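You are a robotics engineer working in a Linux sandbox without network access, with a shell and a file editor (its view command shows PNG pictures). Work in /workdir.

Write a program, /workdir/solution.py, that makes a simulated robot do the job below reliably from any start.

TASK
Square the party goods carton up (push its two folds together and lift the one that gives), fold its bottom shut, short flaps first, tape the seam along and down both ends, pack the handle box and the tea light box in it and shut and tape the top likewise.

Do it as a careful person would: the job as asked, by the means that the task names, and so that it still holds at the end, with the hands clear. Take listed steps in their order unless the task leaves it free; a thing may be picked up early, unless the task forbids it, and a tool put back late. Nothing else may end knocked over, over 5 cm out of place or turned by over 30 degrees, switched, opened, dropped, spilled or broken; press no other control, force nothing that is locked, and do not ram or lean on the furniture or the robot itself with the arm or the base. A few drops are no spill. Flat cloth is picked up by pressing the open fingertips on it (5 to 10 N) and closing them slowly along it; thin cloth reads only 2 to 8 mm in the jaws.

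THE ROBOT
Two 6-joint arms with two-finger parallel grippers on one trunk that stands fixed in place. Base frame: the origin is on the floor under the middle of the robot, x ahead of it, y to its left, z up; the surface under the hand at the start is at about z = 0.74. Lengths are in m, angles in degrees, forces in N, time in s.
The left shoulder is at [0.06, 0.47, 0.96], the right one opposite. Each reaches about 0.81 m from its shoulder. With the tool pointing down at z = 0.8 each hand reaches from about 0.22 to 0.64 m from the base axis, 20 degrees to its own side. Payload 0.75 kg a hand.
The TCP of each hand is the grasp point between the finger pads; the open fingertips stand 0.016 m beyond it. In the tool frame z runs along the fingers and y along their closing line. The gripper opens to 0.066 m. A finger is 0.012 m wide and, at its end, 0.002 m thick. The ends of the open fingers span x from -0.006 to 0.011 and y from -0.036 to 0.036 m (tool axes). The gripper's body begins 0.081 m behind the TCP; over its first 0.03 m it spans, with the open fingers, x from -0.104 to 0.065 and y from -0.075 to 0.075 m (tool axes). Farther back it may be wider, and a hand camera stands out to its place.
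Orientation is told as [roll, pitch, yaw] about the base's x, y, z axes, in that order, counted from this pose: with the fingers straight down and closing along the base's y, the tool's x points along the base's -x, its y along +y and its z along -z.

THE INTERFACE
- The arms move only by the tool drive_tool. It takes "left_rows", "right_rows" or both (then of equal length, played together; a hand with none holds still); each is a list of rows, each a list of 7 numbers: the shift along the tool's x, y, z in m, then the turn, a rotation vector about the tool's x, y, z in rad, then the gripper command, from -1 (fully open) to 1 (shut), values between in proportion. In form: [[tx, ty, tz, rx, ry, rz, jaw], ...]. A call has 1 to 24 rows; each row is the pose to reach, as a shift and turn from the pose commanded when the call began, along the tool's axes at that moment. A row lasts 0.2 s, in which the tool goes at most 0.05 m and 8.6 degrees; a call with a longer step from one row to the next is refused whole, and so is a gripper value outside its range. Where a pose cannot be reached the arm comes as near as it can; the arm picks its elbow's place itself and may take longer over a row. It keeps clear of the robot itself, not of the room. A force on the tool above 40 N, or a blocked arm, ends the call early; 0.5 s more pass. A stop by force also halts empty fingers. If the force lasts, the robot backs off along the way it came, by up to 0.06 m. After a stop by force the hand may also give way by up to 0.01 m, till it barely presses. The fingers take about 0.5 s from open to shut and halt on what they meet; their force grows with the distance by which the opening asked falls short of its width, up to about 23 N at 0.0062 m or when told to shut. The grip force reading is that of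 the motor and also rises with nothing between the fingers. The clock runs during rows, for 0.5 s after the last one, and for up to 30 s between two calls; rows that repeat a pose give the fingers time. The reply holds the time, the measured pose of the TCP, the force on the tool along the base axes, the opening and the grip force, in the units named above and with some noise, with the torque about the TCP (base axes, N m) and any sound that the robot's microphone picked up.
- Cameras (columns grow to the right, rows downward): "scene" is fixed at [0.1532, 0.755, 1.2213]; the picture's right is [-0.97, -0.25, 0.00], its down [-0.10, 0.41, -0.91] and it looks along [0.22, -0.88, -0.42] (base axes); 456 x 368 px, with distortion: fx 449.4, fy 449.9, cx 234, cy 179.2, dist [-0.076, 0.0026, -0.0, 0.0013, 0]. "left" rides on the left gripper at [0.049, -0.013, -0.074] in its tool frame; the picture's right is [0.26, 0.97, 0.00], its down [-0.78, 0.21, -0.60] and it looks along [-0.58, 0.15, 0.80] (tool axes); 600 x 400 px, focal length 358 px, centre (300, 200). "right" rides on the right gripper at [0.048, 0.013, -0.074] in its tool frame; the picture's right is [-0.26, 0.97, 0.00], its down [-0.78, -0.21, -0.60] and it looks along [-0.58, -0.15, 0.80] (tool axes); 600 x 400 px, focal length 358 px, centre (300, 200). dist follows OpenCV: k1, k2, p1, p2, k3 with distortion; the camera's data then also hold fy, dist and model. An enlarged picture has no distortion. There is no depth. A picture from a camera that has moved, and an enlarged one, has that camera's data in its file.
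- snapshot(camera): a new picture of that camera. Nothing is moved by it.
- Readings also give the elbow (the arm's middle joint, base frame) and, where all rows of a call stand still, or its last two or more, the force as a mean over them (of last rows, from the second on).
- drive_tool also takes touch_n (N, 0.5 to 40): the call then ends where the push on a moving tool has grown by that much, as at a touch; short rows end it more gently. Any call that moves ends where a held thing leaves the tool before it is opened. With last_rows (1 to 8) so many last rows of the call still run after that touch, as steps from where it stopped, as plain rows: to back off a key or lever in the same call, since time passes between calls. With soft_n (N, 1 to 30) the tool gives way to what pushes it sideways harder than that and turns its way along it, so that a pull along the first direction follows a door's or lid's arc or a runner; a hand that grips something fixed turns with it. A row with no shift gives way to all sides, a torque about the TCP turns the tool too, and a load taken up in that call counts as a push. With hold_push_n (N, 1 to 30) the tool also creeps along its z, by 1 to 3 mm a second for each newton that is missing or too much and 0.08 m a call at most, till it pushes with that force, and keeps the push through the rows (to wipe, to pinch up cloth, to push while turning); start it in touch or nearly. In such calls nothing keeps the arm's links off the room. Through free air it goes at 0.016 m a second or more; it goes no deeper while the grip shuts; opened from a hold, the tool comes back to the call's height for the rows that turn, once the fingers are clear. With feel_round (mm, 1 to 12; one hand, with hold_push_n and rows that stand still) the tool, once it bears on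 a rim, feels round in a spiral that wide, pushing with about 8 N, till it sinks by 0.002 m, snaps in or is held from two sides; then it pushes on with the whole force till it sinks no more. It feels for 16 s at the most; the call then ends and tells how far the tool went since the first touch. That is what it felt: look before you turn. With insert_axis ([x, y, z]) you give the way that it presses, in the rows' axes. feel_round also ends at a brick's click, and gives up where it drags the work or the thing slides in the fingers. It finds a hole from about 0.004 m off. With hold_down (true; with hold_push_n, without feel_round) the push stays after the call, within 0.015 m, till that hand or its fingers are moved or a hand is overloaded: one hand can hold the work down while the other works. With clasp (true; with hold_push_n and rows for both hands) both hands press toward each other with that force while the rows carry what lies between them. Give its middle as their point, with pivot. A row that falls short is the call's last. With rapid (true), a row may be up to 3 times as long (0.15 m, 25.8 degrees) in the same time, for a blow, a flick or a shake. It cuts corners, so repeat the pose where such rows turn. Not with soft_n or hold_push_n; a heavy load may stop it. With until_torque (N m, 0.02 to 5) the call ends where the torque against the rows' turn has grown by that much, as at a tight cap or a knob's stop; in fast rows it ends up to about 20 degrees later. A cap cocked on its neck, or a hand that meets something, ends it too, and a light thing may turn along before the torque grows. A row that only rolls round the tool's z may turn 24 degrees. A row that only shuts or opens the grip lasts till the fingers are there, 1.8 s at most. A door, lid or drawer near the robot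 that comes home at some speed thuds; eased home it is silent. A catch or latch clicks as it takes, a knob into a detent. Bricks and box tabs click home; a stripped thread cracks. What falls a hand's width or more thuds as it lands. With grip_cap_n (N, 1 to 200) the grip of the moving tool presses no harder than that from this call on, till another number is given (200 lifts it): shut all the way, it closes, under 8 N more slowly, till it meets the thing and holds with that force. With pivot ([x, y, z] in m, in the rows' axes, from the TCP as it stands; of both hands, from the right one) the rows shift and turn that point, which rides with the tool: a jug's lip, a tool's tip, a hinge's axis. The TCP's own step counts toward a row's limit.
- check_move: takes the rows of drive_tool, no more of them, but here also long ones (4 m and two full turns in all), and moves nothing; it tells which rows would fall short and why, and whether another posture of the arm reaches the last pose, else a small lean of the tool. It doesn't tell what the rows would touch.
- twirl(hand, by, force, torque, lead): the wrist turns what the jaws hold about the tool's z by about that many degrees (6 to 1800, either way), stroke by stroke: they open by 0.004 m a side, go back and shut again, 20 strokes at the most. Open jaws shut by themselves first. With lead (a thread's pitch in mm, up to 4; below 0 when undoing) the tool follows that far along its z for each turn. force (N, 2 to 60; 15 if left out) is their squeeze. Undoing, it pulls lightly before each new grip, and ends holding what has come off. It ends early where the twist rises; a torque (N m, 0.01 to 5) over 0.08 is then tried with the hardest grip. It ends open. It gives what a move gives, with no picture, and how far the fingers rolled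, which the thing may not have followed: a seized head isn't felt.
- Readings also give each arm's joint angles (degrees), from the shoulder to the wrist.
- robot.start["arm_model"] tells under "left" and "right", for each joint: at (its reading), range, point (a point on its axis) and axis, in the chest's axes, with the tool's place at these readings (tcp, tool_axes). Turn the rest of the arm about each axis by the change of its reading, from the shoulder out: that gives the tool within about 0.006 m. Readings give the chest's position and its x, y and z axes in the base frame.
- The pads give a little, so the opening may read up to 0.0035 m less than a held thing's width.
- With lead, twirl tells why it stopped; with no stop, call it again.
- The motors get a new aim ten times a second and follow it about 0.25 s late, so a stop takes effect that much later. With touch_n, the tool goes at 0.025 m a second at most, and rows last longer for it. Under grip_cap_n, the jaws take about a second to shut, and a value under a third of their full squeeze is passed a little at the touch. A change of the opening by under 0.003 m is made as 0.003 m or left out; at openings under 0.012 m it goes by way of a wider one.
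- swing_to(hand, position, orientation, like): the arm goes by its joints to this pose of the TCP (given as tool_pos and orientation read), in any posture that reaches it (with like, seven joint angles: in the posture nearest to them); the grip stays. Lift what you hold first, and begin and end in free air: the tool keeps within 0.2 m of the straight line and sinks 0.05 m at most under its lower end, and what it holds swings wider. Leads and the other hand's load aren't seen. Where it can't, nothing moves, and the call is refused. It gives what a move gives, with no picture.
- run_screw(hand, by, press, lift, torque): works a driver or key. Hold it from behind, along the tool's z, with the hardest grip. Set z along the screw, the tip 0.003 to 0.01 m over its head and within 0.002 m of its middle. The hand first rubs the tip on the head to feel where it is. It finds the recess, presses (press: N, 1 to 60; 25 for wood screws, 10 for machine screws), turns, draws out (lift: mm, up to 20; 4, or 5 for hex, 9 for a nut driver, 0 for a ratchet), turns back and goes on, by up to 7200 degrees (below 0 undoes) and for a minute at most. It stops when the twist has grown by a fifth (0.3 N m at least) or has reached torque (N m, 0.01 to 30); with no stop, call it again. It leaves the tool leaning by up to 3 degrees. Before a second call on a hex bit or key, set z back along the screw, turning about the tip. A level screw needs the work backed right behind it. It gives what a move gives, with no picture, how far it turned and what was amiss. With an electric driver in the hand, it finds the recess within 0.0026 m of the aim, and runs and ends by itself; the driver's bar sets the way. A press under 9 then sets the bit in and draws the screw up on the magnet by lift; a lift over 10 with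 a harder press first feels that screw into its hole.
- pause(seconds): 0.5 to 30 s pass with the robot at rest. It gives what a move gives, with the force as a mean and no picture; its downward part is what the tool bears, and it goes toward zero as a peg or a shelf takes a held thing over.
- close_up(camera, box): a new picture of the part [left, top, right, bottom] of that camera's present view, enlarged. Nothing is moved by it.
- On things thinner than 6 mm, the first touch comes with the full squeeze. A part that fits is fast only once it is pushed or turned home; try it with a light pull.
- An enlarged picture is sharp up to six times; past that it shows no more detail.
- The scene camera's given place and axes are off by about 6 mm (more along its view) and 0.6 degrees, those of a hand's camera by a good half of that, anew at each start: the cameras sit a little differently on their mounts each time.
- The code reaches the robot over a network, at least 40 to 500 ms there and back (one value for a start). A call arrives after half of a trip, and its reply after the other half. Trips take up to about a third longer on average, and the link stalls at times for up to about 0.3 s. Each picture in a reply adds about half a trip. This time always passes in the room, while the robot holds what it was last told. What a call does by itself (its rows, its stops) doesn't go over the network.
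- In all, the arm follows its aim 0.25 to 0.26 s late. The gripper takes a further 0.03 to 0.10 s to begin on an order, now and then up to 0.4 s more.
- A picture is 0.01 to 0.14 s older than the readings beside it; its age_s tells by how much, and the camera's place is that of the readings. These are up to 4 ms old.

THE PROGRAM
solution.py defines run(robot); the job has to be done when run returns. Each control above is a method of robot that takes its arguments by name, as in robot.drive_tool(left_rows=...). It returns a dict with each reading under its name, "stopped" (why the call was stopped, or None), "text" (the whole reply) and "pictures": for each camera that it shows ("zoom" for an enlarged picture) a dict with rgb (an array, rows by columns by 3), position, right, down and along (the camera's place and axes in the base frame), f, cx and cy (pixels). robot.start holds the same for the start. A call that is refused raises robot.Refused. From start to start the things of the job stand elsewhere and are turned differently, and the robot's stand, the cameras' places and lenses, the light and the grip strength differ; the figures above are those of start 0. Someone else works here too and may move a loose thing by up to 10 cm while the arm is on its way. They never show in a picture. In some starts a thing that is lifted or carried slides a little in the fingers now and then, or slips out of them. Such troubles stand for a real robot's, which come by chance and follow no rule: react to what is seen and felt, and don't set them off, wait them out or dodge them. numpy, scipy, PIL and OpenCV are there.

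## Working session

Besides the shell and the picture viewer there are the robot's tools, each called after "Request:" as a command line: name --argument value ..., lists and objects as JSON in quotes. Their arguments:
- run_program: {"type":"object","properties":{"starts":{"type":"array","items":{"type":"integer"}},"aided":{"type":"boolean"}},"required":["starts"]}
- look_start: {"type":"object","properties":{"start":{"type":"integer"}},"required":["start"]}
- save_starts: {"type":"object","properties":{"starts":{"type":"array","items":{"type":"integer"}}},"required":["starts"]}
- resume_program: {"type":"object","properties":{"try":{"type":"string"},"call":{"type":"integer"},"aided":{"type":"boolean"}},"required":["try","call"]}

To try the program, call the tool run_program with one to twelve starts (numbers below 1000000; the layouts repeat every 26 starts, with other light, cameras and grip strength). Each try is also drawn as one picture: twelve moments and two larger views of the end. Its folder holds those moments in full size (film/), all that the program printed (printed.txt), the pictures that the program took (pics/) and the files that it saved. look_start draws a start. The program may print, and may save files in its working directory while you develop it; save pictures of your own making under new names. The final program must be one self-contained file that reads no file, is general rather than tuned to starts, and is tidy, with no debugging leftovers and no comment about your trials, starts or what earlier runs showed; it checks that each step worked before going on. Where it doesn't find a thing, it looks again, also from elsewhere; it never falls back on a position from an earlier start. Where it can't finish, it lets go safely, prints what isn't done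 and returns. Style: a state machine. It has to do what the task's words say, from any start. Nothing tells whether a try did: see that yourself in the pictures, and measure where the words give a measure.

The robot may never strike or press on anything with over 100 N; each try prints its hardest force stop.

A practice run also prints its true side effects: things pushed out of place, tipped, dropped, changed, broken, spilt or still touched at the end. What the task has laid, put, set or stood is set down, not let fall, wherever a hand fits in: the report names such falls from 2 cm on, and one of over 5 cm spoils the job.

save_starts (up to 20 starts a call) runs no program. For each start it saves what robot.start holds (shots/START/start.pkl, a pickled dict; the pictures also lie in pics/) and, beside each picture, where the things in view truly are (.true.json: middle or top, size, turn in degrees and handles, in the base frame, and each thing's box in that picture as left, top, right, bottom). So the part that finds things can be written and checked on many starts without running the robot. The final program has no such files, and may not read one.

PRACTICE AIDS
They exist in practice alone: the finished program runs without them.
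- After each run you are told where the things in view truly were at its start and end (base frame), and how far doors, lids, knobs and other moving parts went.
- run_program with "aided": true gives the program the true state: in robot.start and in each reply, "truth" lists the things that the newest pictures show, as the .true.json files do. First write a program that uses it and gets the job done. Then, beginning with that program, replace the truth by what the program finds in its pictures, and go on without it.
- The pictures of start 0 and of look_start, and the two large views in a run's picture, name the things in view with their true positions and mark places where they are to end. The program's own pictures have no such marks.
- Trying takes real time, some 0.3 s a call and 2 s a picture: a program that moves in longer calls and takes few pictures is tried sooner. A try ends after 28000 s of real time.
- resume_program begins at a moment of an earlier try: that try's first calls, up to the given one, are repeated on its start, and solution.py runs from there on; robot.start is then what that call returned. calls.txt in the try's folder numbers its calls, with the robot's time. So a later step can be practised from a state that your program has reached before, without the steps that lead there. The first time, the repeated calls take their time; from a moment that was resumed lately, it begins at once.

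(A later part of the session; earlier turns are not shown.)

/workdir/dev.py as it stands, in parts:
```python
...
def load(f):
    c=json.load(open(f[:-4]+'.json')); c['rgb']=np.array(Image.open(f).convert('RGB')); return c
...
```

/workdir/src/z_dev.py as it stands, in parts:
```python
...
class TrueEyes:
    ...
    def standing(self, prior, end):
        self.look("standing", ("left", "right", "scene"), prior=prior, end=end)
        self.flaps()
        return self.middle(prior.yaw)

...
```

```bash
cd /workdir; cat src/d_boxes.py; cat src/e_gun.py; cat src/z_dev.py; cat build.py
```

```text
# ---------------------------------------------------------------------------- handling the boxes

Grasp = namedtuple("Grasp", "flip pitch roll offset")
PACKING_PITCH = 18
ANY_GRASP = sorted((Grasp(*choice) for choice in itertools.product(
    (0, 180), (0, 10, 20, 30, 40, -10, -20, -30, -40), (0, 10, -10, 20, -20), (0, 0.02, -0.02, 0.04, -0.04))),
    key=lambda grasp: abs(grasp.pitch - 10) + 3 * abs(grasp.roll) + 700 * abs(grasp.offset))
PACKING_GRASPS = [Grasp(flip, PACKING_PITCH, 0, 0) for flip in (0, 180)]


def grasp_pose(name, place, grasp, rise=0.0, jaw=OPEN):
    axes = rot_z(place.yaw + grasp.flip) @ rot_x(grasp.roll) @ rot_y(-grasp.pitch) @ TOOL_DOWN
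    point = place.point(grasp.offset, 0, TABLE + BOX_SIZES[name][2] - 0.01)
    return Pose(point + rise * rot_z(place.yaw + grasp.flip) @ rot_x(grasp.roll) @ UP, axes, jaw)


def clear_of_robot(pose):
    """Whether the gripper's body stays off the plate that the robot stands on."""
    body = pose.p + np.array(list(itertools.product((-0.104, 0.065), (-0.075, 0.075), (-0.081, -0.111)))) @ pose.R.T
    return not np.any((body[:, 0] < 0.18) & (body[:, 2] < 0.84))


def can_grasp(name, place, grasp):
    poses = [grasp_pose(name, place, grasp, rise) for rise in (0.1, 0)]
    return within_reach("left", *poses) and clear_of_robot(poses[-1])


def gap_between(outline, other):
    """The clear distance between two rectangles, below zero where they overlap."""
    gaps = []
    for one, two in ((outline, other), (other, outline)):
        for corner, neighbour in zip(one, np.roll(one, 1, axis=0)):
            gaps.append(((two - corner) @ unit(corner - neighbour)).min())
    return max(gaps)


class BoxWork:
    """The moves that the left hand makes with the boxes."""

    def __init__(self, arms, eyes):
        self.arms, self.eyes = arms, eyes

    def pick(self, name, place, grasp):
        """Takes a box, looking again on the way down; returns the height that the hand read at the grip."""
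        arms = self.arms
        arms.swing(left=grasp_pose(name, place, grasp, 0.12))
        for rise in (0.12, 0.04):
            for _ in range(3):
                arms.move(left=grasp_pose(name, place, grasp, rise))
                trim = arms.settle(left=grasp_pose(name, place, grasp, rise))["left"]
                before, place = place, self.eyes.box_below(name, place)
                if not can_grasp(name, place, grasp):
                    raise Trouble(f"the {name} has moved out of reach")
                if before.distance(place) < 0.015:
                    break
        for rise in (0.03, 0):
            arms.move(left=shifted(grasp_pose(name, place, grasp, rise), trim), step=0.012)
            if rise:
                trim = arms.settle(left=grasp_pose(name, place, grasp, rise))["left"]
        if arms.pose("left").p[2] > grasp_pose(name, place, grasp).p[2] + 0.012:
            raise Trouble(f"a finger has landed on the {name}")
        arms.grip("left", SHUT, hold=5, grip_cap_n=14)
        height = arms.pose("left").p[2]
        arms.move(left=shifted(grasp_pose(name, place, grasp, 0.1, SHUT), trim), step=0.02)
        self.check_grip(name)
        return height

    def check_grip(self, name):
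        if abs(self.arms.width("left") - BOX_SIZES[name][1] + 0.002) > 0.006:
            raise Dropped(f"the {name} is not in the hand")

    def put(self, name, place, grasp, height):
        """Sets the held box down on the table."""
        arms = self.arms
        arms.swing(left=grasp_pose(name, place, grasp, 0.1, SHUT), step=0.025, turn=6)
        arms.move(left=grasp_pose(name, place, grasp, 0.025, SHUT), step=0.02)
        self.check_grip(name)
        arms.move(left=shifted(arms.command["left"], (height - 0.005 - arms.pose("left").p[2]) * UP), step=0.008)
        arms.grip("left", OPEN)
        arms.move(left=grasp_pose(name, place, grasp, 0.12), step=0.025)

    def pack(self, name, carton, lean, height):
        """Lowers the held box into the carton, leaning the hand so that the box goes to one side."""
        arms = self.arms
        floor = height + 2 * BOARD + BOX_SIZES[name][1] / 2 * abs(sind(lean))

        def at(z, lean, jaw=SHUT):
            axes = rot_z(carton.yaw + 180) @ rot_x(lean) @ rot_y(-PACKING_PITCH) @ TOOL_DOWN
            point = carton.point(0.018) + 0.09 * axes[:, 2]
            return Pose(vec(point[0], point[1], z), axes, jaw)

        over = at(RIM_UPRIGHT + FLAP + 0.06, 12)
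        arms.swing(left=shifted(over, 0.29 * heading(carton.yaw)), step=0.025, turn=6)
        arms.move(left=over, step=0.025)
        trim = arms.settle(left=over)["left"]
        self.check_grip(name)
        arms.move(left=[shifted(at(floor + 0.16, 12), trim), shifted(at(floor + 0.11, lean), trim)], step=0.02)
        trim = arms.settle(left=at(floor + 0.11, lean))["left"]
        arms.move(left=shifted(at(floor + 0.03, lean), trim), step=0.015)
        arms.move(left=shifted(arms.command["left"], (floor - 0.008 - arms.pose("left").p[2]) * UP), step=0.008)
        print("pack", name, arms.pose("left").p[2] - floor, carton.local(arms.pose("left").p))
        arms.grip("left", OPEN)
        arms.move(left=shifted(at(floor + 0.11, lean, OPEN), trim), step=0.015, hold=0)
        arms.move(left=[at(floor + 0.16, 12, OPEN), over._replace(jaw=OPEN)], step=0.025)


# ---------------------------------------------------------------------------- handling the tape gun

GUN_GRIP = vec(-0.118, -0.0265, 0.029)
GUN_NOSE = 0.235
ROLLER_RADIUS = 0.012
ROLLER_IN_HAND = vec(0.075, 0.035, 0.218)


class GunWork:
    """The moves that the right hand makes with the tape gun."""

    def __init__(self, arms, eyes):
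        self.arms, self.eyes = arms, eyes
        self.roller = ROLLER_IN_HAND

    @staticmethod
    def on_arc(gun, angle, rise=0.0, jaw=SHUT):
        """The hand at the handle while the gun is tipped up by angle about its nose."""
        along = GUN_NOSE * (1 - cosd(angle)) - GUN_GRIP[2] * sind(angle)
        z = GUN_NOSE * sind(angle) + GUN_GRIP[2] * cosd(angle)
        return Pose(gun.point(GUN_GRIP[0] + along, GUN_GRIP[1], TABLE + z + rise),
                    leaning(gun.yaw + 180, angle / 3, 180), jaw)

    def take(self, gun):
        """Grips the handle lightly, lets the gun swing down as it is lifted, then grips it hard."""
        arms = self.arms
        arms.swing(right=self.on_arc(gun, 0, 0.16, OPEN))
        for _ in range(3):
            arms.move(right=self.on_arc(gun, 0, 0.09, OPEN))
            trim = arms.settle(right=self.on_arc(gun, 0, 0.09, OPEN))["right"]
            before, gun = gun, self.eyes.gun_below(gun)
            if before.distance(gun) < 0.015:
                break
        arms.move(right=[shifted(self.on_arc(gun, 0, rise, OPEN), trim) for rise in (0.05, -0.005)], step=0.015)
        arms.grip("right", SHUT, hold=6, grip_cap_n=13)
        self.check_grip()
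        arms.move(right=[shifted(self.on_arc(gun, angle, 0.006), trim) for angle in range(5, 61, 5)],
                  step=0.015, hold=0)
        arms.grip("right", SHUT, grip_cap_n=200)
        arms.move(right=shifted(self.on_arc(gun, 60, 0.07), vec(-0.03, 0, 0)), step=0.02, turn=4)
        self.check_grip()
        return gun

    def check_grip(self):
        if not 0.018 < self.arms.width("right") < 0.03:
            raise Dropped("the tape gun is not in the hand")

    def put_back(self, gun):
        """Stands the gun on its nose and lowers the handle to the table."""
        arms = self.arms
        arms.move(right=shifted(self.on_arc(gun, 75, 0.05), vec(-0.03, 0, 0)), step=0.025, turn=5)
        arms.move(right=self.on_arc(gun, 75, 0.015), step=0.015)
        arms.move(right=[self.on_arc(gun, angle) for angle in range(70, -1, -5)], step=0.015, hold=2)
        arms.grip("right", OPEN)
        arms.move(right=self.on_arc(gun, 0, 0.14, OPEN), step=0.025)

    def rolling(self, carton, along, z, lean, force=(0, 0)):
        """The command that has the roller on the seam's plane, pressing by force (along, up)."""
        skew = math.degrees(math.atan2(self.roller[0], self.roller[2]))
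        for more in range(0, 16):
            axes = leaning(carton.yaw, lean + more, -90) @ rot_y(-skew)
            pose = Pose(carton.point(along, 0, z) - axes @ self.roller, axes, SHUT)
            if stretch("right", pose) < 0.592:
                break
        return pushing("right", pose, force[0] * heading(carton.yaw) + force[1] * UP, self.roller)

    def line_up(self, carton, top):
        """Brings the roller over the far end of the seam and measures where it is in the hand."""
        arms = self.arms
        arms.move(right=CARRY, step=0.025, turn=5)
        arms.swing(right=SKEWED, step=0.025, turn=6)
        arms.grip("right", SHUT)
        arms.move(right=self.rolling(carton, -0.15, top + 0.06, 36), step=0.025, turn=5)
        for _ in range(3):
            hover = self.rolling(carton, -0.165, top + 0.025, 30)
            arms.move(right=hover, step=0.015)
            self.trim = arms.settle(right=hover)["right"]
            self.check_grip()
            hand = arms.pose("right")
            before, self.roller = self.roller, (self.eyes.roller(carton, top, self.roller) - hand.p) @ hand.R
            print("roller", self.roller.round(3), self.trim.round(3))
            if np.linalg.norm(self.roller - before) < 0.012:
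                return
        raise Trouble("the tape gun does not keep its place in the hand")

    def follow(self, carton, stages, step=0.01):
        for stage in stages:
            self.arms.move(right=shifted(self.rolling(carton, *stage), self.trim), step=step)
            self.eyes.report(self, carton, stage)

    def tape_far_end(self, carton, top):
        """Rolls up the far wall, over its edge and along the first part of the seam."""
        wall, on_top = -HALF_LENGTH - ROLLER_RADIUS, top + ROLLER_RADIUS
        self.follow(carton, [(wall - 0.03, top - 0.02, 22), (wall - 0.02, top - 0.055, 18),
                             (wall + 0.025, top - 0.055, 18, (4, 0)), (wall + 0.025, top - 0.03, 19, (4, 0)),
                             (wall + 0.025, top - 0.005, 22, (4, 0)), (wall + 0.015, top + 0.005, 24, (2, 0)),
                             (wall + 0.015, on_top, 25, (0, -2)), (wall + 0.03, on_top - 0.008, 26, (0, -6)),
                             (-0.06, on_top - 0.01, 27, (0, -6)), (-0.025, on_top - 0.01, 28, (0, -6))])

    def tape_middle(self, carton, top):
        on_top = top + ROLLER_RADIUS
        self.follow(carton, [(along, on_top - 0.028 * sind(lean), lean, (0, -6))
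                             for along, lean in ((0.01, 32), (0.045, 40), (0.08, 48))])

    def tape_near_end(self, carton, top):
        wall, on_top = HALF_LENGTH + ROLLER_RADIUS, top + ROLLER_RADIUS
        self.follow(carton, [(along, on_top - 0.028 * sind(lean), lean, (0, -6))
                             for along, lean in ((0.11, 56), (0.135, 62))]
                    + [(wall + 0.01, top - 0.012, 66, (0, -2)), (wall + 0.01, top - 0.015, 66),
                       (wall - 0.005, top - 0.015, 66, (-4, 0)), (wall - 0.005, top - 0.035, 66, (-4, 0)),
                       (wall - 0.005, top - 0.055, 66, (-4, 0)), (wall + 0.03, top - 0.05, 66),
                       (wall + 0.05, top + 0.06, 55)])
        self.arms.move(right=self.rolling(carton, 0.05, top + 0.1, 45), step=0.025, turn=5)

    def carry_back(self):
        self.arms.move(right=SKEWED, step=0.025, turn=5)
        self.arms.swing(right=CARRY, step=0.025, turn=6)


CARRY = Pose(vec(0.31, -0.50, 1.14), leaning(180, 10, 180), SHUT)
SKEWED = Pose(vec(0.33, -0.36, 1.21), leaning(167, 20, -90) @ rot_y(-30), SHUT)


# ---------------------------------------------------------------------------- DEV ONLY
import pickle, os, traceback
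np.set_printoptions(precision=4, suppress=True, linewidth=170)
LOOKS = []


class TrueEyes:
    def __init__(self, arms):
        self.arms = arms
        self.truth = {}

    def look(self, kind, cameras, **info):
        pictures, fresh = {}, {}
        for camera in cameras:
            reply = self.arms.call("snapshot", camera=camera)
            pictures[camera] = reply["pictures"][camera]
            for thing in reply.get("truth") or []:
                fresh[thing["name"].replace("party goods ", "")] = thing
        self.truth.update(fresh)
        LOOKS.append(dict(kind=kind, call=self.arms.count, pictures=pictures, truth=dict(self.truth), fresh=list(fresh),
                          hands={h: tuple(self.arms.pose(h, self.arms.width(h))) for h in HANDS},
                          info={k: tuple(v) if isinstance(v, Place) else v for k, v in info.items()}))
        if os.environ.get("DRY") is None:
            pickle.dump(LOOKS[-1], open("look_%03d_%s.pkl" % (self.arms.count, kind), "wb"))
        return self.truth

    def flaps(self):
        t = self.truth
        c = t.get("carton", {})
        print("    C", c.get("centre"), c.get("yaw"), c.get("tilt"), " ".join("".join(w[0] for w in k.split()[1:]) + "=%.0f" % v["now"] for k, v in sorted(t.items()) if "now" in v and "carton" in k))

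    def gun_place(self):
        g = self.truth["blue tape gun"]
        return Place(*Place(*g["handles"][0][:2], g["yaw"]).point(0.13, 0.0265)[:2], g["yaw"])

    def gun(self):
        self.look("gun", ("right", "scene"))
        return self.gun_place()

    def gun_below(self, prior):
        self.look("gun_below", ("right",), prior=prior)
        return self.gun_place()

    def boxes(self, names):
        t = self.look("boxes", ("left", "right", "scene"))
        return {n: Place(*t[n]["centre"][:2], t[n]["yaw"]) for n in names}

    def box_below(self, name, prior):
        t = self.look("box_below", ("left",), name=name, prior=prior)[name]
        return Place(*t["centre"][:2], prior.yaw + wrap(t["yaw"] - prior.yaw, 180))

    def blank(self, prior):
        t = self.look("blank", ("left", "right", "scene"))["carton"]
        self.flaps()
        return Place(*t["centre"][:2], t["yaw"] + 180)

    def middle(self, near):
        t = self.truth
        c = (vec(*t["carton"]["centre"]) + vec(*t["carton back wall"]["centre"])) / 2
        return Place(c[0], c[1], near + wrap(t["carton"]["yaw"] - near, 180))

    def lying(self, prior):
        t = self.look("lying", ("left", "right", "scene"), prior=prior)
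        self.flaps()
        if t["carton left wall"]["now"] < 40:
            raise Trouble("not open")
        return self.middle(90)

    def tipped(self, prior):
        self.look("tipped", ("left", "right", "scene"), prior=prior)
        self.flaps()
        return self.middle(90)

    def standing(self, prior, end):
        self.look("standing", ("left", "right", "scene"), prior=prior, end=end)
        self.flaps()
        return self.middle(prior.yaw)

    def true_roller(self):
        g = self.truth["blue tape gun"]
        hand = self.arms.pose("right")
        h = vec(*g["handles"][0])
        d = unit(vec(*g["centre"]) - h)
        y = -unit(hand.R[:, 1] - d * (hand.R[:, 1] @ d))
        a = math.degrees(math.atan2(0.017, 0.0935))
        return h + 0.235 * (d * cosd(a) - y * sind(a)) - 0.0335 * (y * cosd(a) + d * sind(a))

    def roller(self, carton, top, guess):
        self.look("roller", ("left", "right", "scene"), carton=carton, top=top, guess=guess)
        self.flaps()
        return self.true_roller()

    def report(self, gun, carton, stage):
        arms = self.arms
        heard, torque = arms.listen(), arms.torque("right") @ rot_z(carton.yaw)
        for thing in arms.call("snapshot", camera="right").get("truth") or []:
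            self.truth[thing["name"].replace("party goods ", "")] = thing
        hand = arms.pose("right")
        mm = lambda p: np.round(carton.local(p) * 1e3).astype(int)
        print("[%d]" % arms.count, (round(stage[0] * 1e3), round(stage[1] * 1e3), *stage[2:]), "true", mm(self.true_roller()), "read", mm(hand.p + hand.R @ gun.roller),
              "T%.2f" % torque[1], "w%.1f" % (arms.width("right") * 1e3), heard.replace("heard:", ""), "carton", mm(self.middle(carton.yaw).point())[:2], "L", mm(arms.tip("left")))


_call = Arms.call
Arms.count = 0
def _counted(self, tool, **arguments):
    self.count += 1
    return _call(self, tool, **arguments)
Arms.call = _counted
_drive = Arms.drive
def _traced(self, rows, options):
    try:
        _drive(self, rows, options)
    finally:
        if os.environ.get("DRY") is None:
            where = [f for f in traceback.extract_stack() if f.filename.endswith("solution.py") and f.name not in ("run", "drive", "move", "_traced", "both", "swing", "settle", "grip")][-1]
            f = lambda v, k=1: "(" + " ".join("%.0f" % (x * k) for x in v) + ")"
            with open("trace.txt", "a") as out:
                print("[%d] %s:%d" % (self.count, where.name, where.lineno), *["%s %s d%s F%s w%.0f" % (h[0], f(self.tip(h), 1e3), f(self.tip(h) - rows[h][-1].p - rows[h][-1].R @ TIP, 1e3), f(self.readings[h + "_wrist_force"]), self.width(h) * 1e3) for h in rows], self.readings["stopped"] or "", file=out)
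Arms.drive = _traced
if "Eyes" not in globals() or DEV.get("truth"):
    Eyes = TrueEyes


def plain(v):
    if isinstance(v, (Place, Pose, Grasp)): return ("@", type(v).__name__, tuple(v))
    if isinstance(v, dict): return {k: plain(x) for k, x in v.items()}
    return v


def unplain(v):
    if isinstance(v, tuple) and v and isinstance(v[0], str) and v[0] == "@": return globals()[v[1]](*v[2])
    if isinstance(v, dict): return {k: unplain(x) for k, x in v.items()}
    return v


def data(o):
    return {k: plain(v) for k, v in vars(o).items() if k not in ("robot", "readings", "arms", "eyes", "work", "box_work", "gun_work")}


def run(robot):
    job = Job(robot)
    parts = dict(job=job, arms=job.arms, eyes=job.eyes, gun=job.gun_work)
    state = "survey"
    if DEV.get("resume"):
        import glob
        saved = pickle.load(open(glob.glob("/workdir/runs/%s_*/at_%03d_*.pkl" % DEV["resume"])[0], "rb"))
        state = saved["state"]
        for k, o in parts.items(): vars(o).update(unplain(saved[k]))
        job.arms.call("pause", seconds=0.5)
    count = 0
    while state and count < DEV.get("states", 60):
        count += 1
        print("== [%d] %s t=%.0f" % (job.arms.count, state, job.arms.readings["time_s"]))
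        if os.environ.get("DRY") is None:
            pickle.dump(dict(state=state, **{k: data(o) for k, o in parts.items()}), open("at_%03d_%s.pkl" % (job.arms.count, state), "wb"))
        if state == DEV.get("until") and count > 1: break
        try:
            state = getattr(job, state)()
        except Trouble as trouble:
            print("TROUBLE", trouble, [(f.name, f.lineno) for f in traceback.extract_tb(trouble.__traceback__)][1:-1])
            for h in HANDS: print(h, job.arms.pose(h).p, job.arms.readings[h + "_joint angles"], job.arms.readings[h + "_wrist_force"])
            break
"""python3 build.py [final] [k=v ...]"""
import sys,glob
args=sys.argv[1:]
parts=sorted(glob.glob('/workdir/src/[a-y]_*.py'))
s=''.join(open(p).read() for p in parts)
if 'final' not in args:
    dev={a.split('=')[0]:eval(a.split('=',1)[1]) for a in args}
    s+='\n\nDEV = %r\n'%dev+open('/workdir/src/z_dev.py').read()
open('/workdir/solution.py','w').write(s)
```

Request:
resume_program --try "057_start7" --call 45 --aided true

```text
start 7: the program ran to its end; ended at 1112 s after 609 calls; force stops 0; side effects: none; picture: runs/058_start7/film.png
truly, at the start (base frame, m): party goods carton middle [0.387, -0.025, 0.742], turned -90.0 degrees; handle box middle [0.359, 0.245, 0.759], turned -70.0 degrees; party goods carton inside top [0.332, -0.025, 0.828], turned -90.0 degrees; tea light box middle [0.573, 0.256, 0.758], turned 177.0 degrees; party goods carton left bottom flap middle [0.287, 0.011, 0.749], turned to 0.0 degrees (shut 90.0, open 0.0); party goods carton front bottom flap middle [0.283, -0.025, 0.742], turned to 0.0 degrees (shut 90.0, open 0.0); party goods carton back bottom flap middle [0.282, -0.194, 0.752], turned to 0.0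 degrees (shut 90.0, open 0.0); party goods carton left wall middle [0.387, 0.01, 0.749], turned to 2.0 degrees (shut 90.0, open 0.0); party goods carton back wall middle [0.386, -0.195, 0.752], turned to 178.0 degrees (shut 90.0, open 0.0); party goods carton left top flap middle [0.487, 0.009, 0.749], turned to 0.0 degrees (shut 90.0, open 0.0); party goods carton front top flap middle [0.491, -0.026, 0.742], turned to 0.0 degrees (shut 90.0, open 0.0); party goods carton back top flap middle [0.49, -0.196, 0.752], turned to 0.0 degrees (shut 90.0, open 0.0)
truly, at the end (base frame, m): party goods carton middle [0.367, -0.183, 0.886], turned -13.0 degrees; handle box middle [0.373, 0.275, 0.759], turned 1.0 degrees; party goods carton inside top [0.387, -0.098, 0.941], turned -13.0 degrees; tea light box middle [0.573, 0.256, 0.758], turned 177.0 degrees; party goods carton back bottom flap middle [0.413, -0.014, 0.99], turned to -1.2 degrees (shut 90.0, open 0.0); party goods carton front bottom flap middle [0.367, -0.183, 0.99], turned to -1.1 degrees (shut 90.0, open 0.0); party goods carton back wall middle [0.413, -0.015, 0.886], turned to 92.4 degrees (shut 90.0, open 0.0); party goods carton left bottom flap middle [0.312, -0.082, 0.951], turned to 79.6 degrees (shut 90.0, open 0.0); party goods carton right bottom flap middle [0.467, -0.115, 0.949], turned to 81.7 degrees (shut 90.0, open 0.0); party goods carton left wall middle [0.271, -0.071, 0.886], turned to 87.6 degrees (shut 90.0, open 0.0); party goods carton back top flap middle [0.413, -0.015, 0.783], turned to 0.2 degrees (shut 90.0, open 0.0); party goods carton front top flap middle [0.367, -0.182, 0.783], turned to 0.3 degrees (shut 90.0, open 0.0); party goods carton left top flap middle [0.271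, -0.071, 0.787], turned to 0.0 degrees (shut 90.0, open 0.0); party goods carton right top flap middle [0.509, -0.126, 0.787], turned to -0.0 degrees (shut 90.0, open 0.0); blue tape gun middle [0.438, -0.541, 0.769], turned -3.0 degrees; carton leaflet middle [0.753, -0.084, 0.873], turned -92.0 degrees
truly, parts that move: party goods carton left bottom flap turns from 90 (shut) to 0 (open) degrees: 0 at the start, 0 to 152.3 on the way, 79.6 at the end; party goods carton front bottom flap turns from 90 (shut) to 0 (open) degrees: 0 at the start, -1.4 to 0.1 on the way, -1.1 at the end; party goods carton back bottom flap turns from 90 (shut) to 0 (open) degrees: 0 at the start, -1.4 to 0 on the way, -1.2 at the end; party goods carton left wall turns from 90 (shut) to 0 (open) degrees: 2 at the start, 2 to 135 on the way, 87.6 at the end; party goods carton back wall turns from 90 (shut) to 0 (open) degrees: 178 at the start, 45 to 178 on the way, 92.4 at the end; party goods carton left top flap turns from 90 (shut) to 0 (open) degrees: 0 at the start, 0 to 0 on the way, 0 at the end; party goods carton front top flap turns from 90 (shut) to 0 (open) degrees: 0 at the start, 0 to 2.5 on the way, 0.3 at the end; party goods carton back top flap turns from 90 (shut) to 0 (open) degrees: 0 at the start, 0 to 2.6 on the way, 0.2 at the end
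lbf=80 ltf=0 lw=88 rbf=82 rtf=-0 rw=88
span -0.0002
== [494] turn_for_taping t=841
    C [0.37, -0.184, 0.886] -13.0 90 bbf=-1 btf=0 bw=92 fbf=-1 ftf=0 lbf=80 ltf=0 lw=88 rbf=82 rtf=-0 rw=88
span -0.0002
== [504] turn_for_taping t=858
    C [0.369, -0.182, 0.886] -13.0 90 bbf=-1 btf=0 bw=92 fbf=-1 ftf=0 lbf=80 ltf=0 lw=88 rbf=82 rtf=-0 rw=88
span -0.0008
== [514] turn_for_taping t=875
    C [0.37, -0.183, 0.886] -13.0 90 bbf=-1 btf=0 bw=92 fbf=-1 ftf=0 lbf=80 ltf=0 lw=88 rbf=82 rtf=-0 rw=88
span -0.0004
== [524] turn_for_taping t=892
    C [0.369, -0.183, 0.886] -13.0 90 bbf=-1 btf=0 bw=92 fbf=-1 ftf=0 lbf=80 ltf=0 lw=88 rbf=82 rtf=-0 rw=88
span -0.0003
== [534] turn_for_taping t=908
    C [0.37, -0.183, 0.886] -13.0 90 bbf=-1 btf=0 bw=92 fbf=-1 ftf=0 lbf=80 ltf=0 lw=88 rbf=82 rtf=-0 rw=88
span -0.0003
== [544] turn_for_taping t=925
    C [0.368, -0.183, 0.886] -13.0 90 bbf=-1 btf=0 bw=92 fbf=-1 ftf=0 lbf=80 ltf=0 lw=88 rbf=82 rtf=-0 rw=88
span -0.0005
== [554] turn_for_taping t=942
    C [0.37, -0.183, 0.886] -13.0 90 bbf=-1 btf=0 bw=92 fbf=-1 ftf=0 lbf=80 ltf=0 lw=88 rbf=82 rtf=-0 rw=88
span -0.0004
== [564] turn_for_taping t=959
    C [0.37, -0.183, 0.886] -13.0 90 bbf=-1 btf=0 bw=92 fbf=-1 ftf=0 lbf=80 ltf=0 lw=88 rbf=82 rtf=-0 rw=88
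span -0.0005
== [574] turn_for_taping t=976
    C [0.37, -0.183, 0.886] -13.0 90 bbf=-1 btf=0 bw=92 fbf=-1 ftf=0 lbf=80 ltf=0 lw=88 rbf=82 rtf=-0 rw=88
span -0.0003
== [584] turn_for_taping t=993
    C [0.369, -0.183, 0.886] -13.0 90 bbf=-1 btf=0 bw=92 fbf=-1 ftf=0 lbf=80 ltf=0 lw=88 rbf=82 rtf=-0 rw=88
span -0.0003
== [594] turn_for_taping t=1010
    C [0.367, -0.182, 0.886] -14.0 90 bbf=-1 btf=0 bw=92 fbf=-1 ftf=0 lbf=80 ltf=0 lw=88 rbf=82 rtf=-0 rw=88
span -0.0004
== [604] turn_for_taping t=1027
    C [0.368, -0.182, 0.886] -13.0 90 bbf=-1 btf=0 bw=92 fbf=-1 ftf=0 lbf=80 ltf=0 lw=88 rbf=82 rtf=-0 rw=88
span -0.0003
== [614] turn_for_taping t=1044
    C [0.367, -0.183, 0.886] -13.0 90 bbf=-1 btf=0 bw=92 fbf=-1 ftf=0 lbf=80 ltf=0 lw=88 rbf=82 rtf=-0 rw=88
span -0.0005
== [624] turn_for_taping t=1061
    C [0.367, -0.182, 0.886] -13.0 90 bbf=-1 btf=0 bw=92 fbf=-1 ftf=0 lbf=80 ltf=0 lw=88 rbf=82 rtf=-0 rw=88
span -0.0003
== [634] turn_for_taping t=1078
    C [0.367, -0.182, 0.886] -13.0 90 bbf=-1 btf=0 bw=92 fbf=-1 ftf=0 lbf=80 ltf=0 lw=88 rbf=82 rtf=-0 rw=88
span -0.0004
== [644] turn_for_taping t=1095
    C [0.367, -0.183, 0.886] -13.0 90 bbf=-1 btf=0 bw=92 fbf=-1 ftf=0 lbf=80 ltf=0 lw=88 rbf=82 rtf=-0 rw=88
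span -0.0004
```

```bash
cd /workdir; head -30 runs/058_start7/printed.txt; head -90 runs/058_start7/trace.txt
```

```text
== [46] stand_up t=72
    C [0.384, -0.054, 0.742] -89.0 0 bbf=0 btf=0 bw=107 fbf=0 ftf=0 lbf=0 ltf=0 lw=73 rbf=-0 rtf=-0 rw=73
span -0.009
span -0.0094
== [59] fold_short_flaps t=99
    C [0.265, -0.041, 0.886] -86.0 90 bbf=0 btf=0 bw=95 fbf=0 ftf=0 lbf=0 ltf=0 lw=85 rbf=-0 rtf=-0 rw=85
== [73] turn_for_taping t=125
    C [0.262, -0.044, 0.886] -87.0 90 bbf=-1 btf=0 bw=92 fbf=-1 ftf=0 lbf=81 ltf=0 lw=88 rbf=82 rtf=-0 rw=88
span -0.0014
== [84] turn_for_taping t=146
    C [0.329, -0.099, 0.886] -54.0 90 bbf=-1 btf=0 bw=92 fbf=-1 ftf=0 lbf=81 ltf=0 lw=88 rbf=82 rtf=-0 rw=88
span 0.0044
== [94] turn_for_taping t=166
    C [0.382, -0.19, 0.886] -16.0 90 bbf=-1 btf=0 bw=92 fbf=-1 ftf=0 lbf=81 ltf=0 lw=88 rbf=82 rtf=-0 rw=88
span -0.0002
== [104] turn_for_taping t=183
    C [0.387, -0.189, 0.886] -14.0 90 bbf=-1 btf=0 bw=92 fbf=-1 ftf=0 lbf=80 ltf=0 lw=88 rbf=82 rtf=-0 rw=88
span -0.0007
== [114] turn_for_taping t=200
    C [0.389, -0.189, 0.886] -12.0 90 bbf=-1 btf=0 bw=92 fbf=-1 ftf=0 lbf=80 ltf=0 lw=88 rbf=82 rtf=-0 rw=88
span -0.0011
== [124] turn_for_taping t=217
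    C [0.39, -0.19, 0.886] -12.0 90 bbf=-1 btf=0 bw=92 fbf=-1 ftf=0 lbf=80 ltf=0 lw=88 rbf=82 rtf=-0 rw=88
span -0.0006
== [134] turn_for_taping t=234
    C [0.389, -0.188, 0.886] -12.0 90 bbf=-1 btf=0 bw=92 fbf=-1 ftf=0 lbf=80 ltf=0 lw=88 rbf=82 rtf=-0 rw=88
span -0.0009
== [144] turn_for_taping t=251
    C [0.39, -0.189, 0.886] -12.0 90 bbf=-1 btf=0 bw=92 fbf=-1 ftf=0 lbf=80 ltf=0 lw=88 rbf=82 rtf=-0 rw=88
span -0.001
[47] watch:781 l (342 217 1180) d(2 -2 -4) F(0 0 -4) w66 r (341 -368 1178) d(1 1 -6) F(1 0 -3) w66 
[51] roll:418 l (361 123 1047) d(-1 -1 3) F(2 -1 3) w66 r (368 -282 1047) d(-2 1 3) F(1 -0 3) w66 
[52] roll:419 l (364 90 848) d(1 -4 1) F(-4 2 4) w66 r (370 -250 854) d(0 3 7) F(-4 -1 4) w66 
[53] roll:420 l (365 54 850) d(0 -0 3) F(-5 4 5) w66 r (368 -212 852) d(-0 0 5) F(-4 -1 4) w66 
[54] roll:421 l (365 42 852) d(32 22 -1) F(-7 21 7) w65 r (364 -196 852) d(17 -18 4) F(-4 -16 5) w64 
[55] roll:424 l (372 71 953) d(24 18 -2) F(-2 15 1) w66 r (375 -167 954) d(20 -24 -0) F(-4 -20 2) w66 
[56] roll:424 l (371 72 925) d(22 20 -1) F(-5 18 4) w66 r (375 -165 925) d(20 -23 0) F(-4 -18 3) w66 
[57] roll:430 l (371 73 909) d(22 21 -1) F(-5 19 4) w66 r (375 -165 909) d(19 -22 1) F(-5 -19 3) w66 
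[58] roll:431 l (382 107 906) d(2 -2 -3) F(5 -3 -5) w66 r (381 -195 909) d(1 3 1) F(4 1 -2) w66 
[59] roll:432 l (381 166 1075) d(1 -2 -9) F(-0 -1 -5) w66 r (382 -260 1080) d(2 -1 -4) F(2 0 -5) w66 
[60] watch:781 l (342 218 1177) d(2 -0 -6) F(1 0 -5) w66 r (343 -371 1179) d(3 -3 -5) F(1 -0 -3) w66 
[61] watch:781 l (342 219 1178) d(2 0 -5) F(1 -0 -2) w66 r (343 -372 1179) d(3 -3 -5) F(1 1 -3) w66 
[65] crease_short_flaps:473 l (342 138 1093) d(3 0 -4) F(8 -5 4) w0 r (363 -235 1101) d(-1 -3 3) F(1 -1 3) w0 
[66] crease_short_flaps:473 l (342 132 1084) d(2 -1 -3) F(7 -5 4) w0 r (363 -220 1090) d(-1 -3 3) F(-1 -0 3) w0 
[67] crease_short_flaps:474 l (344 121 988) d(3 -1 2) F(1 -1 3) w0 r (363 -208 991) d(1 -1 5) F(-0 -0 4) w0 
[68] crease_short_flaps:475 l (340 122 983) d(3 -1 -2) F(4 -3 2) w0 r (363 -206 986) d(0 -1 4) F(1 -1 3) w0 
[69] crease_short_flaps:475 l (339 122 982) d(2 -1 -6) F(2 -2 -2) w0 r (363 -206 985) d(0 -1 3) F(-3 -1 1) w0 
[70] crease_short_flaps:475 l (337 123 982) d(-0 1 -10) F(0 -0 -5) w0 r (363 -206 985) d(-0 -0 1) F(-3 -1 -0) w0 
[71] crease_short_flaps:475 l (339 121 989) d(-1 1 -7) F(-1 0 -5) w0 r (361 -207 985) d(-2 -0 -0) F(-5 -2 -2) w0 
[72] crease_short_flaps:479 l (338 52 906) d(-6 -10 -3) F(5 -14 2) w0 r (352 -135 912) d(-7 12 3) F(4 10 4) w0 
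[73] crease_short_flaps:480 l (346 45 1059) d(1 -3 -13) F(-0 0 -4) w0 r (358 -134 1063) d(0 -2 -9) F(1 2 -3) w0 
[74] watch:781 l (345 210 1179) d(3 -3 -1) F(7 -6 6) w66 r (346 -362 1178) d(2 -1 -3) F(7 2 6) w66 
[75] watch:781 l (343 216 1182) d(3 -3 -2) F(8 -6 7) w66 r (342 -370 1181) d(2 -2 -3) F(4 1 3) w66 
[79] steer:455 l (338 190 1063) d(1 -1 -2) F(8 -2 -1) w0 r (359 -276 1069) d(-2 -1 3) F(2 -0 2) w0 
[80] steer:456 l (340 101 886) d(-1 1 1) F(-5 4 3) w0 r (353 -186 887) d(-3 -0 2) F(-4 -2 3) w0 
[81] steer:457 l (341 80 887) d(8 9 -1) F(-4 12 2) w0 r (352 -165 888) d(6 -9 1) F(-4 -10 2) w0 
[82] steer:459 l (293 29 885) d(-5 5 -5) F(-9 13 2) w0 r (444 -169 887) d(17 -19 2) F(-3 -9 3) w0 
[83] steer:461 l (282 40 880) d(4 0 -6) F(4 -4 -5) w0 r (455 -183 886) d(-2 2 1) F(-8 -1 2) w0 
[84] steer:462 l (262 128 1057) d(-0 -0 -8) F(-0 -1 -4) w0 r (497 -266 1053) d(3 1 -12) F(2 1 -4) w0 
[85] watch:781 l (340 219 1183) d(-0 0 -0) F(-7 4 -9) w66 r (343 -373 1182) d(3 -4 -1) F(6 0 7) w66 
[89] steer:455 l (516 99 1067) d(-1 1 1) F(-14 5 -2) w0 r (292 -204 1066) d(-0 -1 1) F(6 1 2) w0 
[90] steer:456 l (486 11 885) d(-3 -1 -1) F(-11 6 2) w0 r (312 -115 890) d(-2 -0 4) F(-2 -4 3) w0 
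[91] steer:457 l (474 1 873) d(34 26 -11) F(16 1 0) w0 r (327 -103 890) d(-12 2 -0) F(-11 -10 4) w0 
[92] steer:459 l (393 -12 873) d(25 17 -14) F(12 1 -6) w0 r (347 -183 882) d(1 -5 -5) F(-2 -6 -3) w0 
[93] steer:461 l (395 4 875) d(0 -1 -11) F(8 -6 -6) w0 r (346 -203 885) d(1 2 -0) F(6 1 -6) w0 
[94] steer:462 l (413 90 1055) d(-2 -3 -11) F(0 -0 -5) w0 r (324 -295 1062) d(-2 -1 -3) F(1 2 -4) w0 
[95] watch:781 l (343 218 1176) d(3 -1 -8) F(1 -1 -3) w66 r (339 -370 1183) d(-2 -1 -1) F(-4 -3 -6) w66 
[99] steer:455 l (464 84 1069) d(0 1 3) F(3 -1 3) w0 r (357 -301 1065) d(-0 -2 -1) F(5 -1 0) w0 
[100] steer:456 l (437 -3 886) d(-2 0 1) F(-7 6 3) w0 r (379 -210 888) d(0 1 2) F(-4 -2 3) w0 
[101] steer:457 l (429 -24 887) d(22 18 -0) F(-6 13 3) w0 r (385 -195 888) d(5 -11 0) F(-7 -11 2) w0 
[102] steer:459 l (392 -12 874) d(23 17 -13) F(10 0 -5) w0 r (352 -185 883) d(7 -6 -5) F(4 -6 -5) w0 
[103] steer:461 l (396 5 875) d(2 -1 -10) F(6 -6 -4) w0 r (345 -203 883) d(-0 2 -2) F(5 3 -6) w0 
[104] steer:462 l (417 92 1053) d(3 -1 -12) F(-1 -1 -5) w0 r (323 -294 1064) d(-3 -0 -2) F(1 1 -4) w0 
[105] watch:781 l (342 218 1178) d(2 -1 -6) F(0 0 -5) w66 r (340 -372 1182) d(-0 -3 -1) F(-4 -1 -3) w66 
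[109] steer:455 l (459 88 1069) d(0 1 3) F(2 -1 3) w0 r (362 -298 1063) d(-0 0 -2) F(6 -1 -0) w0 
[110] steer:456 l (437 1 887) d(-0 2 1) F(-8 5 2) w0 r (383 -208 888) d(-1 3 2) F(-5 -2 3) w0 
[111] steer:457 l (429 -21 887) d(22 18 -0) F(-7 13 2) w0 r (391 -193 887) d(7 -10 -0) F(-7 -10 3) w0 
[112] steer:459 l (393 -13 874) d(24 16 -13) F(12 1 -5) w0 r (352 -185 884) d(6 -6 -4) F(4 -6 -6) w0 
[113] steer:461 l (396 5 875) d(1 -1 -10) F(8 -6 -6) w0 r (345 -204 884) d(-0 2 -2) F(5 1 -6) w0 
[114] steer:462 l (414 92 1057) d(-1 -1 -9) F(-0 0 -5) w0 r (324 -294 1063) d(-1 -0 -3) F(1 1 -4) w0 
[115] watch:781 l (340 215 1177) d(-0 -3 -7) F(3 -3 0) w66 r (340 -372 1183) d(-0 -3 -0) F(-5 -1 -6) w66 
[119] steer:455 l (453 89 1069) d(0 0 3) F(0 -0 3) w0 r (370 -299 1063) d(0 0 -2) F(6 -1 1) w0 
[120] steer:456 l (433 2 886) d(-1 1 0) F(-8 6 3) w0 r (385 -210 887) d(-3 1 2) F(-4 -2 3) w0 
[121] steer:457 l (426 -20 887) d(21 17 -1) F(-6 14 3) w0 r (391 -193 888) d(5 -11 1) F(-7 -9 3) w0 
[122] steer:459 l (393 -13 873) d(25 16 -14) F(11 1 -4) w0 r (352 -185 884) d(7 -6 -3) F(2 -5 -6) w0 
[123] steer:461 l (395 3 874) d(0 -2 -11) F(8 -7 -5) w0 r (346 -203 883) d(0 3 -2) F(4 2 -6) w0 
[124] steer:462 l (418 92 1053) d(3 -1 -13) F(0 -1 -4) w0 r (325 -294 1062) d(-0 -0 -3) F(0 2 -4) w0 
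[125] watch:781 l (345 218 1177) d(4 -1 -7) F(0 1 -4) w66 r (339 -371 1182) d(-2 -2 -1) F(-4 -2 -6) w66 
[129] steer:455 l (452 89 1069) d(-0 0 4) F(0 1 3) w0 r (369 -298 1064) d(-1 1 -1) F(6 -0 0) w0 
[130] steer:456 l (430 2 887) d(-4 1 2) F(-7 5 2) w0 r (385 -211 888) d(-3 1 3) F(-5 -2 2) w0 
[131] steer:457 l (425 -20 886) d(19 17 -2) F(-7 12 2) w0 r (393 -193 888) d(6 -11 0) F(-6 -10 3) w0 
[132] steer:459 l (393 -11 874) d(25 18 -14) F(11 0 -5) w0 r (351 -184 885) d(6 -5 -3) F(4 -6 -6) w0 
[133] steer:461 l (395 3 876) d(1 -3 -10) F(8 -6 -5) w0 r (344 -201 885) d(-2 5 -0) F(4 2 -6) w0 
[134] steer:462 l (416 92 1055) d(1 -1 -11) F(-1 -0 -4) w0 r (323 -293 1060) d(-2 0 -5) F(1 2 -4) w0 
[135] watch:781 l (344 218 1177) d(3 -1 -7) F(2 -0 -2) w66 r (338 -373 1182) d(-3 -4 -1) F(-5 -1 -6) w66 
[139] steer:455 l (452 91 1070) d(-0 1 5) F(2 0 3) w0 r (369 -298 1064) d(-1 0 -1) F(4 0 -1) w0 
[140] steer:456 l (431 3 885) d(-2 1 -1) F(-7 5 2) w0 r (386 -208 890) d(-2 2 4) F(-4 -2 3) w0 
[141] steer:457 l (424 -19 885) d(19 17 -3) F(-7 13 2) w0 r (392 -192 888) d(6 -11 1) F(-6 -10 1) w0 
[142] steer:459 l (392 -12 873) d(24 17 -15) F(10 1 -5) w0 r (353 -185 885) d(7 -6 -3) F(4 -6 -7) w0 
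[143] steer:461 l (395 3 874) d(1 -2 -11) F(8 -6 -6) w0 r (346 -201 884) d(0 4 -1) F(5 2 -6) w0 
[144] steer:462 l (418 90 1053) d(4 -3 -12) F(-0 -1 -5) w0 r (322 -292 1065) d(-4 2 -1) F(2 1 -4) w0 
[145] watch:781 l (343 216 1178) d(3 -3 -6) F(0 0 -5) w66 r (340 -372 1184) d(-1 -3 0) F(-4 -1 -6) w66 
[149] steer:455 l (451 89 1071) d(-0 -1 6) F(2 -1 3) w0 r (369 -298 1063) d(-0 1 -2) F(6 -2 1) w0 
[150] steer:456 l (432 3 886) d(-2 1 1) F(-7 6 2) w0 r (385 -210 887) d(-2 0 2) F(-5 -2 3) w0 
[151] steer:457 l (425 -20 886) d(20 16 -2) F(-6 13 2) w0 r (392 -193 888) d(6 -11 0) F(-6 -10 2) w0 
[152] steer:459 l (393 -12 874) d(25 17 -13) F(11 2 -5) w0 r (352 -184 884) d(7 -5 -4) F(5 -5 -6) w0 
[153] steer:461 l (396 5 875) d(2 -1 -11) F(8 -6 -5) w0 r (345 -202 884) d(-0 3 -2) F(5 3 -4) w0 
[154] steer:462 l (415 91 1055) d(1 -2 -11) F(0 -1 -4) w0 r (323 -293 1064) d(-3 0 -2) F(2 1 -4) w0 
[155] watch:781 l (342 217 1177) d(2 -2 -6) F(0 0 -6) w66 r (337 -372 1185) d(-3 -3 1) F(-5 -0 -6) w66 
[159] steer:455 l (447 92 1070) d(-0 2 5) F(1 0 3) w0 r (369 -299 1067) d(-2 0 1) F(1 0 3) w0 
[160] steer:456 l (431 3 887) d(0 1 1) F(-6 5 2) w0 r (388 -209 887) d(-1 2 2) F(-4 -2 3) w0 
[161] steer:457 l (423 -19 887) d(20 16 -1) F(-6 13 3) w0 r (393 -193 889) d(7 -11 1) F(-6 -10 2) w0 
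[162] steer:459 l (394 -12 876) d(25 17 -12) F(11 1 -5) w0 r (353 -185 885) d(7 -6 -3) F(3 -6 -6) w0 
[163] steer:461 l (396 4 875) d(2 -2 -11) F(6 -5 -5) w0 r (346 -202 883) d(0 4 -3) F(4 2 -6) w0 
[164] steer:462 l (414 93 1053) d(-1 -0 -12) F(0 -1 -4) w0 r (325 -292 1062) d(-0 1 -3) F(2 1 -4) w0 
[165] watch:781 l (342 217 1179) d(2 -2 -5) F(-1 -0 -6) w66 r (339 -371 1183) d(-1 -2 -0) F(-5 0 -5) w66 
[169] steer:455 l (447 90 1070) d(-0 0 5) F(1 -0 3) w0 r (370 -299 1066) d(-2 1 0) F(2 -0 2) w0 
[170] steer:456 l (427 3 884) d(-3 1 -1) F(-7 6 2) w0 r (386 -208 888) d(-3 3 2) F(-4 -1 3) w0 
[171] steer:457 l (422 -19 887) d(18 17 -1) F(-6 13 3) w0 r (392 -193 887) d(6 -11 0) F(-6 -11 3) w0 
[172] steer:459 l (394 -12 874) d(26 17 -14) F(11 1 -5) w0 r (353 -184 884) d(8 -6 -4) F(5 -6 -6) w0 
```

View /workdir/runs/058_start7/film.png

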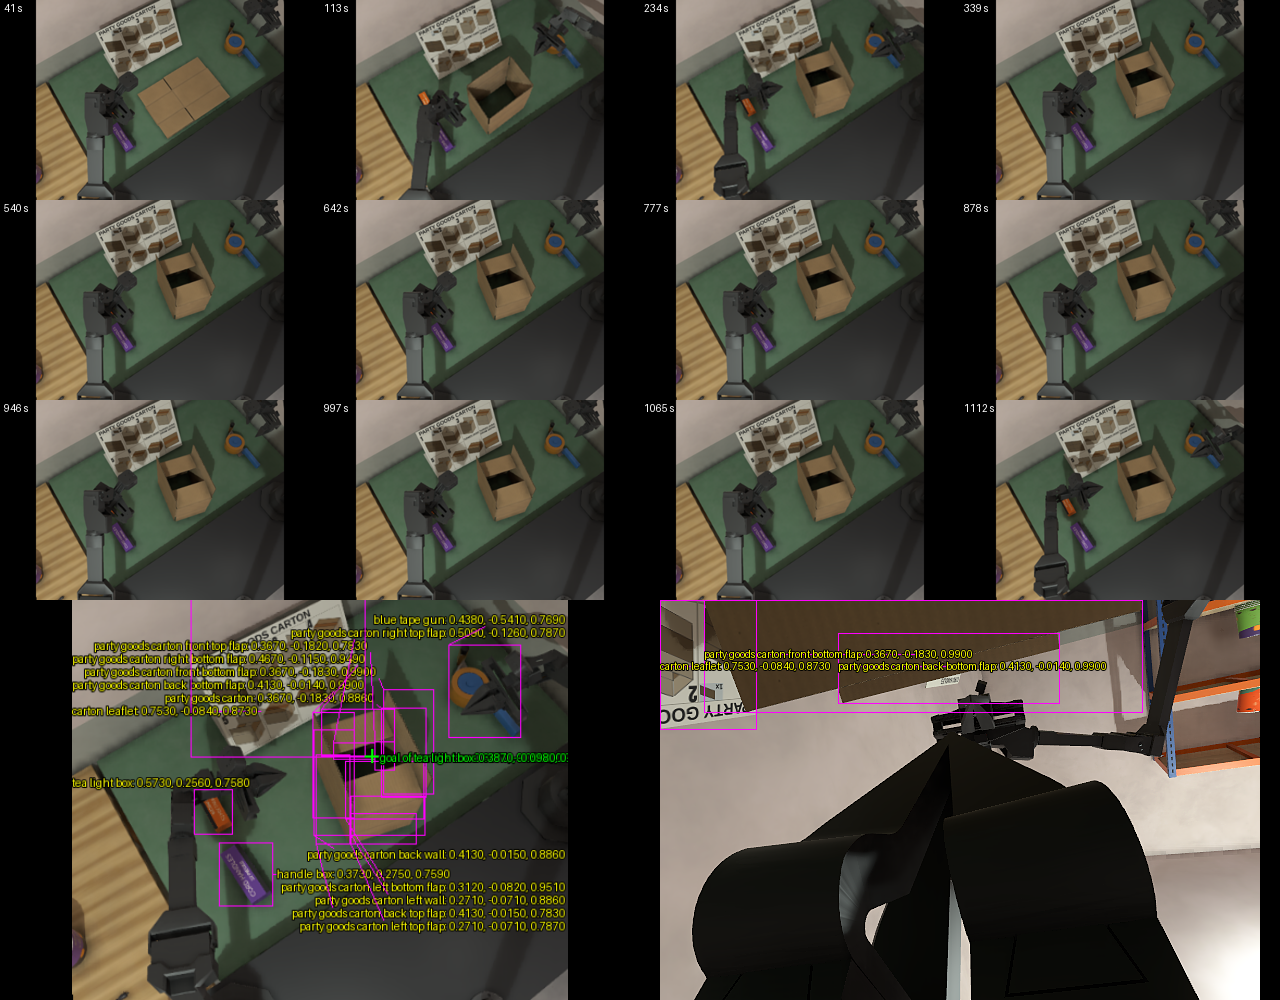

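```bash
cd /workdir; ls runs/058_start7 | head -30; ls runs/058_start7/pics | head -20; cat mont.py; python3 - <<'E'
import pickle,glob,cv2,numpy as np
f=sorted(glob.glob('runs/058_start7/look_*standing.pkl'))
print(f[:6])
rows=[]
for g in f[1:4]:
    d=pickle.load(open(g,'rb'))
    ims=[cv2.resize(d['pictures'][c]['rgb'],(540,360)) for c in ('left','right','scene')]
    rows.append(np.hstack(ims))
cv2.imwrite('view/a.png',np.vstack(rows)[...,::-1])
E
```

```text
at_046_stand_up.pkl
at_059_fold_short_flaps.pkl
at_073_turn_for_taping.pkl
at_084_turn_for_taping.pkl
at_094_turn_for_taping.pkl
at_104_turn_for_taping.pkl
at_114_turn_for_taping.pkl
at_124_turn_for_taping.pkl
at_134_turn_for_taping.pkl
at_144_turn_for_taping.pkl
at_154_turn_for_taping.pkl
at_164_turn_for_taping.pkl
at_174_turn_for_taping.pkl
at_184_turn_for_taping.pkl
at_194_turn_for_taping.pkl
at_204_turn_for_taping.pkl
at_214_turn_for_taping.pkl
at_224_turn_for_taping.pkl
at_234_turn_for_taping.pkl
at_244_turn_for_taping.pkl
at_254_turn_for_taping.pkl
at_264_turn_for_taping.pkl
at_274_turn_for_taping.pkl
at_284_turn_for_taping.pkl
at_294_turn_for_taping.pkl
at_304_turn_for_taping.pkl
at_314_turn_for_taping.pkl
at_324_turn_for_taping.pkl
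at_334_turn_for_taping.pkl
at_344_turn_for_taping.pkl
062_left.json
062_left.png
063_right.json
063_right.png
064_scene.json
064_scene.png
080_left.json
080_left.png
081_right.json
081_right.png
082_scene.json
082_scene.png
097_left.json
097_left.png
098_right.json
098_right.png
099_scene.json
099_scene.png
109_left.json
109_left.png
import sys
from PIL import Image, ImageDraw
# mont.py out cols scale files...
out,cols,sc=sys.argv[1],int(sys.argv[2]),float(sys.argv[3]); fs=sys.argv[4:]
ims=[Image.open(f).convert('RGB') for f in fs]
ims=[i.resize((int(i.width*sc),int(i.height*sc)),Image.LANCZOS) for i in ims]
w=max(i.width for i in ims);h=max(i.height for i in ims)
W=Image.new('RGB',(w*cols,h*((len(ims)+cols-1)//cols)))
for k,(i,f) in enumerate(zip(ims,fs)):
    ImageDraw.Draw(i).text((3,3),f.split('/')[-1][:-4],fill=(255,255,0)); W.paste(i,((k%cols)*w,(k//cols)*h))
W.save('/workdir/view/'+out+'.png')
['runs/058_start7/look_064_standing.pkl', 'runs/058_start7/look_078_standing.pkl', 'runs/058_start7/look_088_standing.pkl', 'runs/058_start7/look_098_standing.pkl', 'runs/058_start7/look_108_standing.pkl', 'runs/058_start7/look_118_standing.pkl']
```

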